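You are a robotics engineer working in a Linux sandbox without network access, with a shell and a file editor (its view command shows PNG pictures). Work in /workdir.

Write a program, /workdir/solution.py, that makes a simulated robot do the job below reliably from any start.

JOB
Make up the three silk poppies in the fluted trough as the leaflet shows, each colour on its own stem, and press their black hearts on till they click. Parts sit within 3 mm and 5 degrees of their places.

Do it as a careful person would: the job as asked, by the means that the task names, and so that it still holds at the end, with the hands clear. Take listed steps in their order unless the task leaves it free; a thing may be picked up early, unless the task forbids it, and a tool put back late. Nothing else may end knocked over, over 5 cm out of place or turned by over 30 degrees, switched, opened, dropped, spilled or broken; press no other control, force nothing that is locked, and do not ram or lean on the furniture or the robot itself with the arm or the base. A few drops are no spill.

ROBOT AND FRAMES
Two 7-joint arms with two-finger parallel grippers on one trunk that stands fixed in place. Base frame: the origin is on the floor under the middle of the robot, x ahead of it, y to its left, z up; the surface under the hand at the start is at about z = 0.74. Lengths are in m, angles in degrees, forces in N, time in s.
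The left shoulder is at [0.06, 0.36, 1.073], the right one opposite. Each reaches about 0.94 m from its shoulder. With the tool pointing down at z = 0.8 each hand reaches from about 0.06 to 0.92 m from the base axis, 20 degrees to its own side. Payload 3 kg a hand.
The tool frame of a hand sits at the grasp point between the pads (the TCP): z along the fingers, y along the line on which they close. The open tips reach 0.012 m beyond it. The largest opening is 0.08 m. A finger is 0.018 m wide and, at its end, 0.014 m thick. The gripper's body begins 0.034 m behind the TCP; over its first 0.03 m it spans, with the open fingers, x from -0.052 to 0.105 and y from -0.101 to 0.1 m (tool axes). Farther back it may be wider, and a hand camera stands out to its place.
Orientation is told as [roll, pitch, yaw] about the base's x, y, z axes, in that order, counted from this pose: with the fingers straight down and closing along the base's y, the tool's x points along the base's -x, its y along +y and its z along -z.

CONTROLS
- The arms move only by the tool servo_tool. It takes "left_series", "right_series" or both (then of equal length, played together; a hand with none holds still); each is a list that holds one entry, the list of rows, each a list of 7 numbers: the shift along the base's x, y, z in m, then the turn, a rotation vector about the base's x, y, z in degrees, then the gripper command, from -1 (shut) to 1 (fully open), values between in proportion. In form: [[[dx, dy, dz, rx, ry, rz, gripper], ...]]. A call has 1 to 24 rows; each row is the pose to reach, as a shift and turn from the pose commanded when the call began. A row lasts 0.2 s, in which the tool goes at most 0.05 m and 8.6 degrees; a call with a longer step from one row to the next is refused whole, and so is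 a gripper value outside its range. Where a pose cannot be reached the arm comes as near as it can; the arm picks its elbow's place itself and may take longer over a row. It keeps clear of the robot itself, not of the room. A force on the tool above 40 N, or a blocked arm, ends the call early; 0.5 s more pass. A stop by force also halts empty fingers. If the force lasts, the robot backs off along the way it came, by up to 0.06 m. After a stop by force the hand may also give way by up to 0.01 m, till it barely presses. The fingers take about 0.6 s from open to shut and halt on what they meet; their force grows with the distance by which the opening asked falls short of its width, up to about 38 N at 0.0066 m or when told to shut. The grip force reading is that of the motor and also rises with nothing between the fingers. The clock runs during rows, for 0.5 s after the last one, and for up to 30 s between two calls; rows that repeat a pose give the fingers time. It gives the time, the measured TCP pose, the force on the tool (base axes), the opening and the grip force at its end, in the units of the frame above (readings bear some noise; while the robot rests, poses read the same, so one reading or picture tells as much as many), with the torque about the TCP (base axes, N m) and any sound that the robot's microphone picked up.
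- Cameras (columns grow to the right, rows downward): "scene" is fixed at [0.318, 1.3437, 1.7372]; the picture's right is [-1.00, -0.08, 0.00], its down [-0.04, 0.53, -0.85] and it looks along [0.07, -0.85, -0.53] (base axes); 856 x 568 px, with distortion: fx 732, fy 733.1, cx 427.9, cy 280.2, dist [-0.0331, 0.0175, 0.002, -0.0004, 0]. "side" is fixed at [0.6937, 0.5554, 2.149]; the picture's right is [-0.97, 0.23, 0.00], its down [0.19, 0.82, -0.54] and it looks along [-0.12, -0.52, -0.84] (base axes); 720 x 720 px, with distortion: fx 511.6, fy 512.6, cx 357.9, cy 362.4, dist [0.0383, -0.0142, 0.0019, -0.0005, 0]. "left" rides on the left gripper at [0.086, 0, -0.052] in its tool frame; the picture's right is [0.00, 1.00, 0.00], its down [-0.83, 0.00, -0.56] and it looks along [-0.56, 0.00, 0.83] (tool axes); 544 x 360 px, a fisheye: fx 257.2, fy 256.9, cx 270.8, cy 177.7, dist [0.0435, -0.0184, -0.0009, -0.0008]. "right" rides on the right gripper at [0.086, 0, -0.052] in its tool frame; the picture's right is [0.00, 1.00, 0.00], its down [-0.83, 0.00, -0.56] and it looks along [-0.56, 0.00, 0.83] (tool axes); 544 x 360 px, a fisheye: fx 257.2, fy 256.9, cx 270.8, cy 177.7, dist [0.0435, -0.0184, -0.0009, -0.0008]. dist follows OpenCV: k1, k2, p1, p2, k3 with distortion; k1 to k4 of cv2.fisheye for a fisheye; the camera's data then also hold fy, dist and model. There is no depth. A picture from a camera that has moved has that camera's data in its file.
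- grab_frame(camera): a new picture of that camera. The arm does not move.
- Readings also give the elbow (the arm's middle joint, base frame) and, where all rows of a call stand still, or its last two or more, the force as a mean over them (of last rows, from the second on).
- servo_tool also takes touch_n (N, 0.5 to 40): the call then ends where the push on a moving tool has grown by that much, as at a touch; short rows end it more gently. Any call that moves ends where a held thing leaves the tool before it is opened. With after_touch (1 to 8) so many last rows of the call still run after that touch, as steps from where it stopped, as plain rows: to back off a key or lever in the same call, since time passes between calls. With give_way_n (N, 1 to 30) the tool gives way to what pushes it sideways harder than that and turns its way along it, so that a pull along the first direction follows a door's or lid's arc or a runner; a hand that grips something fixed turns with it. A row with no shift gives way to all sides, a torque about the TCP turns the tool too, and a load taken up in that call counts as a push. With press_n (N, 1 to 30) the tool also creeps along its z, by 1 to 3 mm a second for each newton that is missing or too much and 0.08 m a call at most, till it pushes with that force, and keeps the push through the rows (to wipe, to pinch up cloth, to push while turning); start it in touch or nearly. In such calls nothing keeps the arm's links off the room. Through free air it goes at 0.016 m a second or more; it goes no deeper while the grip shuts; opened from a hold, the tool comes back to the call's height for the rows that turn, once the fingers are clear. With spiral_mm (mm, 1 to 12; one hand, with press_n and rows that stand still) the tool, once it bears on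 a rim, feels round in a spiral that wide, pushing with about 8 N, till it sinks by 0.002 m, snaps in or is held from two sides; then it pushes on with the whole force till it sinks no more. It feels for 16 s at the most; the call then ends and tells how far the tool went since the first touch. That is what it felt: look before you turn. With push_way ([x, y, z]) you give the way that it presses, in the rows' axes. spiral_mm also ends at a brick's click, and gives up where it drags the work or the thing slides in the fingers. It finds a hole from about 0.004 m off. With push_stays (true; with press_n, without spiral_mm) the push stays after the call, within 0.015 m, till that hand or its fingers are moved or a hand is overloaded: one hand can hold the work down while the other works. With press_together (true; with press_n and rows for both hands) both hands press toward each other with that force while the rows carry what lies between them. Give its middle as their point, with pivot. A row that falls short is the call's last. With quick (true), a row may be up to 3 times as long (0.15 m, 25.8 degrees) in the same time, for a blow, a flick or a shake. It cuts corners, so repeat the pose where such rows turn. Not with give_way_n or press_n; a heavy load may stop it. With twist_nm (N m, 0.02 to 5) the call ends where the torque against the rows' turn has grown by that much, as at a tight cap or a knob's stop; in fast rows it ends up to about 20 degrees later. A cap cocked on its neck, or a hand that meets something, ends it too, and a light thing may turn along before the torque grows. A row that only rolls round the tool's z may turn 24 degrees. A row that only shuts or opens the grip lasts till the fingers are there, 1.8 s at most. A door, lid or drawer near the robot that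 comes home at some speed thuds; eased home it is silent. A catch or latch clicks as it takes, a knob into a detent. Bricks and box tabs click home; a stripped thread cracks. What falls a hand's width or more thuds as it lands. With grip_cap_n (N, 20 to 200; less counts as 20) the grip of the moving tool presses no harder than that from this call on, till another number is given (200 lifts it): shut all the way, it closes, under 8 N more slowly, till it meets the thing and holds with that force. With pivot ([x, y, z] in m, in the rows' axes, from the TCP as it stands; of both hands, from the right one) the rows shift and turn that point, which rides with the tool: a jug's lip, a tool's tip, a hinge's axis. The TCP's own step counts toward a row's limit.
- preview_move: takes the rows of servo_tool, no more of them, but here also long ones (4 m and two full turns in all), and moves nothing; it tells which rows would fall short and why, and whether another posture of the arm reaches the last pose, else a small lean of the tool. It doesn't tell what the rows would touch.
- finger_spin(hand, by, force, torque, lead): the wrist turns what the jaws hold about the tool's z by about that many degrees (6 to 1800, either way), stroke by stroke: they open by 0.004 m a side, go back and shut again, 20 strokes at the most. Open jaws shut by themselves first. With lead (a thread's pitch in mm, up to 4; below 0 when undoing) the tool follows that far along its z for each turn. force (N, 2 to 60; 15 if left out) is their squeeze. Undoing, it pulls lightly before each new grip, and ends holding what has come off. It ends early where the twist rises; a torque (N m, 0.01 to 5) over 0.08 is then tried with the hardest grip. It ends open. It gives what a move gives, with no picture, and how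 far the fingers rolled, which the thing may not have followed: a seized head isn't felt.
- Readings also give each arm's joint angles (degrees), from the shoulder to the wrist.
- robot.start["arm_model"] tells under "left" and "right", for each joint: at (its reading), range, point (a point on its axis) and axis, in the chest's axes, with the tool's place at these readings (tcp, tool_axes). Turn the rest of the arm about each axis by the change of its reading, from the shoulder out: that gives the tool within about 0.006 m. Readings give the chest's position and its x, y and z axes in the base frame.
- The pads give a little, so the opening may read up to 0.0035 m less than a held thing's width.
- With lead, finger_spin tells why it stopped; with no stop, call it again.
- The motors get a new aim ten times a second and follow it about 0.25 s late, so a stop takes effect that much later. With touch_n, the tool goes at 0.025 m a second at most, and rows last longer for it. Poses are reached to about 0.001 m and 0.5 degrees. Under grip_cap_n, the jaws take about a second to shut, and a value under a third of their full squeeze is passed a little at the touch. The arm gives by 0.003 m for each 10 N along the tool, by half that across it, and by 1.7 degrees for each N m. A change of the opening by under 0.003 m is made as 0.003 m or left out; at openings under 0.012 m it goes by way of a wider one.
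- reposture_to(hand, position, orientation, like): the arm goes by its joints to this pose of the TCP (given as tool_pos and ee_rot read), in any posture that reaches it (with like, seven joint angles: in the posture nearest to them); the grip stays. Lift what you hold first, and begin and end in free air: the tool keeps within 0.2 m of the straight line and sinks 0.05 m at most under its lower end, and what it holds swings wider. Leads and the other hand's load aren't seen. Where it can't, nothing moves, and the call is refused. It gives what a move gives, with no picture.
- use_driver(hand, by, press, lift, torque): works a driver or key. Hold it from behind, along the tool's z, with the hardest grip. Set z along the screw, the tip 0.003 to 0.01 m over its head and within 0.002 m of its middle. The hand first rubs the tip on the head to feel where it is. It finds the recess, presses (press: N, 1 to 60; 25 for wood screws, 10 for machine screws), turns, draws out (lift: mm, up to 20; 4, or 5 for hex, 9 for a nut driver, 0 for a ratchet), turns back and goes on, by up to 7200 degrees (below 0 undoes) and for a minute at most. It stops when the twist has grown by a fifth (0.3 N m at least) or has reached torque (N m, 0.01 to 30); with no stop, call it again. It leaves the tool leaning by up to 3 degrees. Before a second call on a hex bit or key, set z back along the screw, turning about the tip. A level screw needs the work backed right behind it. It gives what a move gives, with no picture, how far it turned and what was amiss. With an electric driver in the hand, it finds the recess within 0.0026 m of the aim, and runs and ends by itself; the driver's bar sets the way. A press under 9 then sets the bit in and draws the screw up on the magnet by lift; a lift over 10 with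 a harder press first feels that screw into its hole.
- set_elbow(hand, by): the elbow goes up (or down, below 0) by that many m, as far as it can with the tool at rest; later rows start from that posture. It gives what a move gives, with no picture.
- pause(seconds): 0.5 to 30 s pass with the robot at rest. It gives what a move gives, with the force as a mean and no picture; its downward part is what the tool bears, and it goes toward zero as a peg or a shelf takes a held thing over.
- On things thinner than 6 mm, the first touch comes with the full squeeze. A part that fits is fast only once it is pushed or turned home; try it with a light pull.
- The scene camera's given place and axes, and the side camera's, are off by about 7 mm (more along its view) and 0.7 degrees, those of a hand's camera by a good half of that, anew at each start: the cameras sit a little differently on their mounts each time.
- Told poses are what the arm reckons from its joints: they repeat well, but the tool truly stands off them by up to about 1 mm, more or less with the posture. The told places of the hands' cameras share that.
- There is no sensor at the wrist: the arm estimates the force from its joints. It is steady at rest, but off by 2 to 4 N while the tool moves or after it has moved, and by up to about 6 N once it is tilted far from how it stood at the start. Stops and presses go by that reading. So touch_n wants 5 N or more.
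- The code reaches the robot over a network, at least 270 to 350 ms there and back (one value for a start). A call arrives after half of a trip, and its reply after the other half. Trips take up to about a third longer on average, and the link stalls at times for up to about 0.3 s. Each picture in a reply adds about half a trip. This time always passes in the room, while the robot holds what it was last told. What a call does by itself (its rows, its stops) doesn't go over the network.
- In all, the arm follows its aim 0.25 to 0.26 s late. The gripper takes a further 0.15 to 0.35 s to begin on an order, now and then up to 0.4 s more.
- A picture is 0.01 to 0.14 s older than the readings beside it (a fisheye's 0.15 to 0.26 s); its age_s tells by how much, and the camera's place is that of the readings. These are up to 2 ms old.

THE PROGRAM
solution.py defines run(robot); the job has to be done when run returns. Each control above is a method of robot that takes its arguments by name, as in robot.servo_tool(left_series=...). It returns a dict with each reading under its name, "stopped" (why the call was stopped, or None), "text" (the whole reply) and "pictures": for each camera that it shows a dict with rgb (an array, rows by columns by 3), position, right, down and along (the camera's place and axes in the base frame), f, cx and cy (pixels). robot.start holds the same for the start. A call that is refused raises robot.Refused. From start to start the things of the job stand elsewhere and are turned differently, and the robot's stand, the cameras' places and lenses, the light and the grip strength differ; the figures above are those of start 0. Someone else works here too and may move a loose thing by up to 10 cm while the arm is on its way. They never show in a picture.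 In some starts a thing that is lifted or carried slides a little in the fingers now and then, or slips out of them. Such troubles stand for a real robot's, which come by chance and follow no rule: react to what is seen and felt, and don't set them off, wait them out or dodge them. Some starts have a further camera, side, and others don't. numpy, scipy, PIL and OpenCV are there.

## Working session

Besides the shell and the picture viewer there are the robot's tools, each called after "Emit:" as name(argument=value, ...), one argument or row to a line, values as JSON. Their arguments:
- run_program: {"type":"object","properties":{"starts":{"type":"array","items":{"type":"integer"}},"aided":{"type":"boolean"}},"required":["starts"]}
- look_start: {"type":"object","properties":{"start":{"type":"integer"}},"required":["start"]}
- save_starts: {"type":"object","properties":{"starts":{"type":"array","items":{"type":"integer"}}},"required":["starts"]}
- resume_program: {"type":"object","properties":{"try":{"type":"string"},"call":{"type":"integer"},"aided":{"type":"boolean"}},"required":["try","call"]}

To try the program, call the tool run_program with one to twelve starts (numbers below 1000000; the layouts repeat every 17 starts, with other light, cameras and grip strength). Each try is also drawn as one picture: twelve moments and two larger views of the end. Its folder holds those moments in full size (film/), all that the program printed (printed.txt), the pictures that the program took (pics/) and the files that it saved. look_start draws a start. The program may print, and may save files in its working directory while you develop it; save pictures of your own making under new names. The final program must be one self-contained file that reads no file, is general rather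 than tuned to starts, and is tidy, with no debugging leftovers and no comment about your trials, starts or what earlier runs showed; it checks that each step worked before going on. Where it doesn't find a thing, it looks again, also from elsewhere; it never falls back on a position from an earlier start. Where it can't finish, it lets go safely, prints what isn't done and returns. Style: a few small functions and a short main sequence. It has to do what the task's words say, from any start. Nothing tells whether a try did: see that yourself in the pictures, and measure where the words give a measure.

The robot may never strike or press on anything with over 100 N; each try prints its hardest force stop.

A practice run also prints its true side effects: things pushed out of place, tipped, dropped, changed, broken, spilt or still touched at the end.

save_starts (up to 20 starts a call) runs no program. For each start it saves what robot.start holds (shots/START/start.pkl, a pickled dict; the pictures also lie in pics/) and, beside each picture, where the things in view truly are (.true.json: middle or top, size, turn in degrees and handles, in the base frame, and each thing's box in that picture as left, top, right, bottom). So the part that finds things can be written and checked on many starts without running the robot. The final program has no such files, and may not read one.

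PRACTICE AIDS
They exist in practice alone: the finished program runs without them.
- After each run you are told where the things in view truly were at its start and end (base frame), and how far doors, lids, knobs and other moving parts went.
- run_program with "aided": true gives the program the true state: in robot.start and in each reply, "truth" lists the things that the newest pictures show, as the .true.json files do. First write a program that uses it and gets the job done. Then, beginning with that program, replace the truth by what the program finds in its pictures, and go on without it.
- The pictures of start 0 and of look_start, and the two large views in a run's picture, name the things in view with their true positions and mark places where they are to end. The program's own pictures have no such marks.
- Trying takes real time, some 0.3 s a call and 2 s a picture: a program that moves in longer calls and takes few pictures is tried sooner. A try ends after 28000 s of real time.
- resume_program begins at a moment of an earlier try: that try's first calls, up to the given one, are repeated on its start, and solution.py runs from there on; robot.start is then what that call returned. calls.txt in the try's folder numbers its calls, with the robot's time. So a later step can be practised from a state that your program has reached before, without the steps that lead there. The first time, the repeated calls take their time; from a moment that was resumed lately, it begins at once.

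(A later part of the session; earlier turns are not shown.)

```bash
cd /workdir && ls && wc -l src/* && cat mk.sh
```

```text
__pycache__
ba.py
bak
base.py
clean.py
dbg.py
dev.py
e1.py
e2.py
e3.py
e4.py
e5.py
ev.py
geo.py
ik.py
lay.py
leaflets.pkl
lg.sh
lib0.py
load.py
mk.sh
mont.py
mounts.pkl
o1.txt
o2.txt
petal.pkl
petal2.pkl
pics
runs
shapefit.py
shots
shw.py
sil.py
simplan.py
solution.py
src
start0
sub.py
sv.py
t.py
t1.py
t10.py
t11.py
t12.py
t13.py
t14.py
t15.py
t16.py
t17.py
t18.py
t2.py
t3.py
t4.py
t5.py
t6.py
t7.py
t8.py
t9.py
t_exp.py
v
vf.py
x1.py
x2.py
x3.py
x4.py
   87 src/a_geometry.py
  127 src/b_shapes.py
  155 src/c_camera.py
  114 src/d_survey.py
  137 src/e_arm.py
  194 src/f_bench.py
  160 src/g_plan.py
  354 src/h_work.py
  113 src/j_job.py
 1441 total
#!/bin/sh
cd /workdir; cat src/[a-y]_*.py > clean.py
if [ "$1" = final ]; then cp clean.py solution.py; else cat clean.py dev.py $1 > solution.py; fi
python3 -m py_compile solution.py && wc -l clean.py
```

```bash
cd /workdir && cat src/a_geometry.py src/b_shapes.py src/c_camera.py
```

```text
"""Makes up three silk poppies in the trough, as the leaflet shows.

Everything is found with the hand cameras, by laying models of the parts over their outlines in the pictures.
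A part and the pin that it goes on are each measured from the same two places relative to the hand, so that
the errors of the camera cancel. Poses are 4 x 4 matrices; a thing's z runs up its axis from its foot.
"""
import contextlib
import copy
import itertools

import cv2
import numpy as np
from scipy import ndimage
from scipy.spatial import cKDTree
from scipy.spatial.distance import cdist
from scipy.spatial.transform import Rotation

TABLE = 0.74
UP = np.array([0.0, 0.0, 1.0])


class Trouble(Exception):
    """A step did not work out."""


# ---------------------------------------------------------------- geometry

def unit(vectors):
    return vectors / np.maximum(np.linalg.norm(vectors, axis=-1, keepdims=True), 1e-12)


def wrap(angle, period=360):
    return (angle + period / 2) % period - period / 2


def best_of(choices):
    """Of these tuples, the one with the highest first entry."""
    return max(choices, key=lambda choice: choice[0])


def frame(position=(0, 0, 0), yaw=0, pitch=0):
    pose = np.eye(4)
    pose[:3, :3] = Rotation.from_euler("yz", [pitch, yaw], degrees=True).as_matrix()
    pose[:3, 3] = position
    return pose


def tool_frame(position, heading, tilt):
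    """The hand faces `heading` and leans back by `tilt`, which lowers its camera."""
    return frame(position, heading, 180 - tilt)


def heading_of(tool):
    return np.degrees(np.arctan2(-tool[0, 1], tool[1, 1]))


def tilt_of(tool):
    return np.degrees(np.arctan2(-tool[2, 0], -tool[2, 2]))


def yaw_of(pose):
    return np.degrees(np.arctan2(pose[1, 0] - pose[0, 1], pose[0, 0] + pose[1, 1]))


def lean_of(pose):
    return np.degrees(np.arccos(np.clip(pose[2, 2], -1, 1)))


def place(pose, points):
    return np.asarray(points) @ pose[:3, :3].T + pose[:3, 3]


def shifted(pose, shift):
    moved = pose.copy()
    moved[:3, 3] += shift
    return moved


def turned(pose, rotation, about):
    """The pose turned by a rotation vector (degrees) about a point."""
    turn = np.eye(4)
    turn[:3, :3] = Rotation.from_rotvec(rotation, degrees=True).as_matrix()
    return shifted(turn @ shifted(pose, -about), about)


def turn_between(start, end):
    return Rotation.from_matrix(end[:3, :3] @ start[:3, :3].T).as_rotvec(degrees=True)


# ---------------------------------------------------------------- the parts (sizes in mm)

RIM = np.array([102, 107, 105, 99, 92, 89, 81, 86, 91, 93, 99, 105, 106, 102, 99, 99, 100, 95, 78, 78,
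                89, 100, 105, 104, 100, 100, 105, 105, 98, 86, 76, 83, 97, 100, 99, 99, 104, 107, 106, 101,
                92, 85, 77, 85, 91, 96, 99, 105, 106, 103, 99, 99, 99, 94, 79, 84, 95, 100, 98, 98, 102]) / 100


def sweep(radii, heights):
    angles = np.linspace(0, 2 * np.pi, radii.shape[1])
    return np.stack([radii * np.cos(angles), radii * np.sin(angles), heights], -1)


def lathe(*profile, sides=24):
    return sweep(*np.array(profile, float).T[..., None].repeat(sides + 1, -1))


def petals(radii, heights):
    """Five petals: a bowl through four points of its profile, cut off along the wavy rim."""
    out = np.linspace(0, 1, 7)[:, None] * RIM
    return sweep(*(np.polyval(np.polyfit(np.linspace(0, 1, 4), values, 3), out) for values in (radii, heights)))


def blade(side):
    out, across = np.meshgrid((1 - np.cos(np.linspace(0, np.pi, 15))) / 2, [-1, 0, 1])
    return np.stack([side * (6 + 29.7 * out), 15.6 * across * np.sqrt(out - out ** 2), 5.1 + 10.6 * out + 1 - 2 * across ** 2], -1)


def rod(length, collar):
    steps = [(3.36, 0, collar - 8), (6.15, collar, collar), (3.36, collar + 2, length - 27), (1.9, length - 27, length - 3)]
    profile = [(radius, z) for radius, low, high in steps for z in np.linspace(low, high, 1 + int(high - low) // 6)]
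    return lathe((0, 0), *profile, (1.45, length), (0, length), sides=12)


def tip(length):
    """The last of a stem, counted from its top."""
    return lathe((0, -length), *((1.9, z) for z in np.linspace(-length, -3, 5)), (1.45, 0), (0, 0), sides=12)


def slab(low, high, step=6):
    """A box, as a stack of rings round its z."""
    xs, ys, zs = (np.linspace(a, b, 2 + int(b - a) // step) for a, b in zip(low, high))
    ring = [(x, ys[0]) for x in xs] + [(xs[-1], y) for y in ys] + [(x, ys[-1]) for x in xs[::-1]] + [(xs[0], y) for y in ys[::-1]]
    lid = np.array([(x, ys.mean()) for x, _ in ring])
    return np.array([np.insert(np.array(rim), 2, z, 1) for rim, z in [(lid, zs[0]), *((ring, z) for z in zs), (lid, zs[-1])]])


class Shape:
    """A mesh. `hold` is the height at which it is gripped, `width` its width there, and `spin` the turn that
    makes it look the same again (0 if it is round). One that has fallen over is `righted` by a `turn` about its y."""

    def __init__(self, *grids, hold=0, width=0, spin=0):
        self.grids, self.hold, self.width, self.spin = grids, hold / 1000, width / 1000, spin
        self.turn, self.righted = 0, None
        self.points = np.concatenate([grid.reshape(-1, 3) for grid in grids]) / 1000
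        self.height, self.middle = self.points[:, 2].max(), (self.points.min(0) + self.points.max(0)) / 2
        self.sparse = self.points[np.unique(np.rint(self.points / 0.005), axis=0, return_index=True)[1]]
        quads, first = [], 0
        for grid in grids:
            index = first + np.arange(grid.size // 3).reshape(grid.shape[:2])
            quads.append(np.stack([index[:-1, :-1], index[:-1, 1:], index[1:, 1:], index[1:, :-1]], -1).reshape(-1, 4))
            first += index.size
        self.quads = np.concatenate(quads)


SHAPES = {
    "short stem": Shape(rod(136, 63.5), hold=98, width=6),
    "medium stem": Shape(rod(166, 74.5), hold=128, width=6),
    "long stem": Shape(rod(196, 86), hold=158, width=6),
    "leaves": Shape(lathe((0, 0), (7.3, 0), (7.3, 14), (0, 14)), blade(1), blade(-1), hold=13, width=14, spin=180),
    "calyx": Shape(lathe((0, 0), (7.2, 0), (9.25, 3), (9.5, 9), (0, 9)), hold=6, width=17),
    "ring": Shape(lathe((0, 0), (7.8, 0), (7.8, 5), (0, 5)), petals((7.07, 17.59, 24.26, 28.78), (1.38, 7.52, 10.55, 14.72)),
                  hold=10, width=55.5, spin=72),
    "cup": Shape(lathe((0, 0), (7.8, 0), (7.8, 4), (0, 4)), petals((6.11, 15.44, 18.55, 19.86), (2.2, 10.2, 16.1, 22.1)),
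                 hold=16.5, width=36, spin=72),
    "heart": Shape(lathe((0, 0), (7.1, 0), (7.1, 17.5), (7.8, 19), (7.3, 20.5), (4, 22.3), (0, 23)), hold=20, width=14),
    "tip for leaves": Shape(tip(27), lathe((0, -55), *((3.36, z) for z in np.linspace(-55, -27, 6)), (0, -27))),
    "tip for ring": Shape(tip(18), lathe((0, -27), (7.2, -27), (9.25, -24), (9.5, -18), (0, -18))),
    "tip for cup": Shape(tip(13)),
    "tip for heart": Shape(tip(9)),
    "foot": Shape(lathe((0, 0), (2.4, 0), *((3.36, z) for z in np.linspace(1.2, 8, 3)), (0, 8))),
    "crown": Shape(lathe((0, 18), (7.5, 18), (7.8, 19), (7.3, 20.5), (4, 22.3), (0, 23))),
    "foam": Shape(slab((-118, -28, 53.5), (118, 28, 53.5)), hold=52, spin=180),
    "eyelet": Shape(lathe((0, 0), (7.4, 0))),
    "trough": Shape(slab((-124, -34, 0), (124, 34, 54)), hold=44, width=68),
    "rack": Shape(slab((-78, -18, 0), (78, 18, 30))),
    "leaflet": Shape(place(frame(pitch=31), slab((0, -214, 0), (1, 214, 310), step=9))),
    "disc": Shape(place(frame((0, 0, 40), pitch=-59), lathe((0, 0), (21, 0))), hold=40, width=42),
    "pads": Shape(slab((-9, 40, -4.85), (7.8, 49.6, 10.5)), slab((-9, -49.6, -4.85), (7.8, -40, 10.5))),
}
SHAPES["tip for calyx"] = SHAPES["tip for leaves"]


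def fallen(kind, fall, turn, hold, width):
    """A part as it lies on the table when it has tipped over by `fall` degrees, to be gripped `hold` mm up its axis."""
    def tipped(angle, least):
        grids = [place(frame(pitch=angle) @ frame(yaw=90 * (kind == "leaves")), grid - hold * UP) for grid in SHAPES[kind].grids]
        height = max(least, *(-grid[..., 2].min() for grid in grids))
        return Shape(*(grid + height * UP for grid in grids), hold=height, width=width, spin=360 if angle % 180 else SHAPES[kind].spin)
    shape = tipped(fall, 0)
    shape.turn, shape.righted = turn, tipped(fall - turn, 18)
    return shape


FALLEN = {kind: [fallen(kind, fall, turn, hold, width) for fall, turn in falls] for kind, hold, width, *falls in [
    ("short stem", 90, 6, (90, 90)), ("medium stem", 95, 6, (90, 90)), ("long stem", 105, 6, (90, 90)),
    ("leaves", 15.7, 70, (90, 80), (156, 70)), ("calyx", 6, 18, (92, 80), (180, 85)), ("ring", 14, 55.5, (180, 90)),
    ("cup", 19, 37, (46, 46), (180, 90)), ("heart", 14, 14, (90, 82))]}


class Thing:
    """`upset` is set while it isn't sure that the thing stands upright."""

    def __init__(self, kind, colour, pose=None, shape=None):
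        self.kind, self.colour, self.pose, self.shape, self.upset = kind, colour, pose, shape or SHAPES[kind], False

    def __str__(self):
        return f"{self.colour} {self.kind}"

    def points(self):
        return place(self.pose, self.shape.sparse)

    def covers(self, points, margin):
        """Whether any of these points comes this near to the ground that the thing stands over."""
        off = np.abs(place(np.linalg.inv(self.pose), points) - self.shape.middle) - np.ptp(self.shape.sparse, axis=0) / 2
        return bool((np.linalg.norm(np.maximum(off[..., :2], 0), axis=-1) <= margin).any())


# ---------------------------------------------------------------- pictures

SWELL = 0.4
CAMERA_AT = np.array([0.0863, 0.0, -0.052])
CAMERA_AXES = np.array([[0, 1, 0], [-0.827, 0, -0.5622], [-0.5622, 0, 0.827]])


def ramp(values, low, high):
    return np.clip((values - low) / (high - low), 0, 1)


class View:
    """A hand camera's picture. `mount` is the camera's offset from its told place, `white` the table's colour."""

    def __init__(self, picture, gap, mount, white):
        self.picture, self.gap, self.white = picture, gap, white
        self.rgb = picture["rgb"].astype(np.float32)
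        told = np.array([picture["right"], picture["down"], picture["along"]], float)
        self.tool = np.eye(4)
        self.tool[:3, :3] = Rotation.from_matrix(told.T @ CAMERA_AXES).as_matrix()
        self.tool[:3, 3] = picture["position"] - self.tool[:3, :3] @ CAMERA_AT
        self.camera = np.eye(4)
        self.camera[:3, :3] = CAMERA_AXES.T
        self.camera[:3, 3] = CAMERA_AT
        self.camera = self.tool @ mount @ self.camera
        self.tints = {}
        rows, columns = np.indices(self.rgb.shape[:2])
        self.clear = (np.hypot(columns - picture["cx"], rows - picture["cy"]) < 272).astype(np.uint8)
        self.clear[:3] = self.clear[-3:] = self.clear[:, :3] = self.clear[:, -3:] = 0

    def seen_from(self, pose):
        """The same view, with coordinates counted in the frame `pose`."""
        view = copy.copy(self)
        view.camera = np.linalg.inv(pose) @ self.camera
        return view

    def without(self, *clouds):
        """The same view, blind where the convex hulls of these points cover it."""
        view = copy.copy(self)
        view.clear = self.clear.copy()
        for points in clouds:
            cv2.fillConvexPoly(view.clear, cv2.convexHull(np.rint(self.project(points)).astype(np.int32)), 0)
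        return view

    def project(self, points):
        lens, local = self.picture, (points - self.camera[:3, 3]) @ self.camera[:3, :3]
        radius = np.hypot(local[..., 0], local[..., 1]) + 1e-12
        angle = np.arctan2(radius, local[..., 2])
        bent = angle * np.polyval([*lens["dist"][::-1], 1], np.minimum(angle, 1.25) ** 2)
        return local[..., :2] * (bent / radius)[..., None] * [lens["f"], lens["fy"]] + [lens["cx"], lens["cy"]]

    def sample(self, image, pixels, method=cv2.INTER_LINEAR):
        grid = pixels.reshape(-1, pixels.shape[-2], 2).astype(np.float32)
        return cv2.remap(image, grid, None, method).reshape(pixels.shape[:-1] + image.shape[2:])

    def sees(self, pixels):
        return self.sample(self.clear, pixels, cv2.INTER_NEAREST)

    def tint(self, colour):
        """How much each pixel looks like this colour (0 to 1), whatever the shade that it lies in."""
        if not self.tints:
            shade = np.log((cv2.GaussianBlur(self.rgb, (0, 0), 0.9) + 4) / (self.white + 4)).astype(np.float32)
            red, blue, light = shade[..., 0] - shade[..., 1], shade[..., 2] - shade[..., 1], shade.mean(-1)
            green = ramp(-red - 0.35 * blue, 0.03, 0.15) * ramp(blue, 0.15, 0.05)
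            self.tints.update(
                red=ramp(red, 0.25, 0.5), blue=ramp(blue - red, 0.08, 0.3), green=green,
                cream=ramp(red - blue, 0.17, 0.33) * ramp(red + 0.55 * blue, 0.08, 0.03) * ramp(red, -0.06, 0.02),
                yellow=ramp(-blue, 0.35, 0.65), white=ramp(light, -1.15, -0.8) * (1 - green), dark=ramp(light, -0.3, -1.8),
                black=np.maximum(ramp(light, -0.8, -1.4), ramp(-blue, 0.25, 0.5)))
            self.tints["gold"] = ramp(-blue, 0.3, 0.5) * ramp(np.abs(red + 0.02), 0.22, 0.12)
            self.tints["deep green"] = green * ramp(-red - blue, 0.55, 0.75).clip(0.4)
        return self.tints[colour]


def outline(view, shape, pose, fine=4):
    """The model's outline in the picture: its pixels, their outward normals and the model's points there."""
    pixels = view.project(place(pose, shape.points))
    corner = np.floor(pixels.min(0)) - 2
    canvas = np.zeros(((pixels.max(0) - corner + 3) * fine).astype(int)[::-1], np.uint8)
    for quad in np.rint((pixels - corner) * fine * 16).astype(np.int32)[shape.quads]:
        cv2.fillConvexPoly(canvas, quad, 1, cv2.LINE_8, 4)
    loops = [loop[:, 0] / fine + corner for loop in cv2.findContours(canvas, cv2.RETR_EXTERNAL, cv2.CHAIN_APPROX_NONE)[0]]
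    along = np.concatenate([unit(ndimage.gaussian_filter1d(loop, fine, 0, 1, mode="wrap"))[::6] for loop in loops])
    contour = np.concatenate([ndimage.gaussian_filter1d(loop, fine / 2, 0, mode="wrap")[::6] for loop in loops])
    return contour, along[:, ::-1] * [-1, 1], shape.points[cKDTree(pixels).query(contour)[1]]


def edges(view, colour, pixels, normals, reach):
    """How far along each normal the thing's colour ends in the picture, and how sure that is."""
    steps = np.arange(-reach - 2, reach + 2.1, 0.25)
    lines = np.array([pixels[:, None] + steps[:, None] * normals[:, None] + side * normals[:, None, ::-1] * [-1, 1]
                      for side in (-1, 0, 1)])
    profile = view.sample(view.rgb, lines, cv2.INTER_CUBIC).mean(0)
    slope = 4 * np.linalg.norm(ndimage.gaussian_filter1d(profile, 2.5, 1, 1, mode="nearest"), axis=2)
    tint = view.sample(view.tint(colour), lines).mean(0)
    ends = np.maximum(tint[:, :-16] - tint[:, 16:], 0) * view.sees(lines).min(0)[:, 8:-8]
    before, here, after = slope[:, 7:-9], slope[:, 8:-8], slope[:, 9:-7]
    sure = (here >= before) * (here >= after) * ramp(here, 1, 7) * ramp(ends, 0, 0.5)
    best = np.arange(len(pixels)), np.argmax(sure * np.sqrt(here) * np.exp(-0.5 * (steps[8:-8] / reach) ** 2), 1)
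    bend = np.minimum(before[best] - 2 * here[best] + after[best], -1e-6)
    return steps[8:-8][best[1]] + 0.125 * (before[best] - after[best]) / bend * (sure[best] > 0), sure[best]


def fit(views, thing, pose, spread, reaches=(6, 3, 2, 1.5)):
    """Moves the thing's model from `pose` onto its edges; returns the pose and the share of the outline that fits.

    `spread` tells how far it may be off: along x, y, z (mm) and about them (degrees). A seventh unknown takes up
    how much blur makes the thing look thicker or thinner."""
    scale = np.array(spread) * [1e-3, 1e-3, 1e-3, 1, 1, 1]
    middle = place(pose, UP * thing.shape.hold)

    def moved(change):
        return shifted(turned(pose, (change * scale)[3:], middle), (change * scale)[:3])

    change = np.zeros(6)
    for reach in reaches:
        now, nudged, rows = moved(change), [moved(change + nudge) for nudge in 1e-3 * np.eye(6)], []
        for view in views:
            pixels, normals, points = outline(view, thing.shape, now)
            motion = np.array([view.project(place(other, points)) for other in nudged]) - view.project(place(now, points))
            rows.append(np.c_[1e3 * (motion * normals).sum(2).T, np.full(len(pixels), SWELL),
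                              *edges(view, thing.colour, pixels, normals, reach), view.sees(pixels)])
        rows = np.concatenate(rows)
        slopes, offsets, sure, seen = rows[:, :7], *rows[:, 7:].T
        weights = sure
        for _ in range(8):
            step = np.linalg.solve(slopes.T @ (slopes * weights[:, None]) + np.eye(7), slopes.T @ (weights * offsets) - [*change, 0])
            misses = offsets - slopes @ step
            weights = sure / (1 + (misses / (0.3 * reach)) ** 2)
        change += step[:6]
    return moved(change), np.sum((np.abs(misses) < 0.8) & (sure > 0.2)) / max(seen.sum(), 20)


def grid(radius, step, depth=0):
    across, down = (np.arange(-(size // step), size // step + 1) * step / 1000 for size in (radius, depth))
    return np.stack(np.meshgrid(across, across, down), -1).reshape(-1, 3)


def search(views, thing, poses, shifts):
    """Of these poses and shifts, the one at which the thing's colour best ends at its outline, and how well."""
    found = []
    for pose in poses:
        total, seen = np.zeros((2, len(shifts)))
        for view in views:
            pixels, normals, points = outline(view, thing.shape, pose, fine=2)
            points = place(pose, points)
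            pixels = pixels + view.project(points + shifts[:, None]) - view.project(points)
            inner, outer, tint = pixels - 1.3 * normals, pixels + 2.5 * normals, view.tint(thing.colour)
            visible = view.sees(inner) * view.sees(outer)
            total += ((view.sample(tint, inner) - view.sample(tint, outer)) * visible).sum(1)
            seen += np.maximum(visible.sum(1), len(points) / 3)
        found.append((shifted(pose, shifts[np.argmax(total / seen)]), np.max(total / seen)))
    return max(found, key=lambda pair: pair[1])
```

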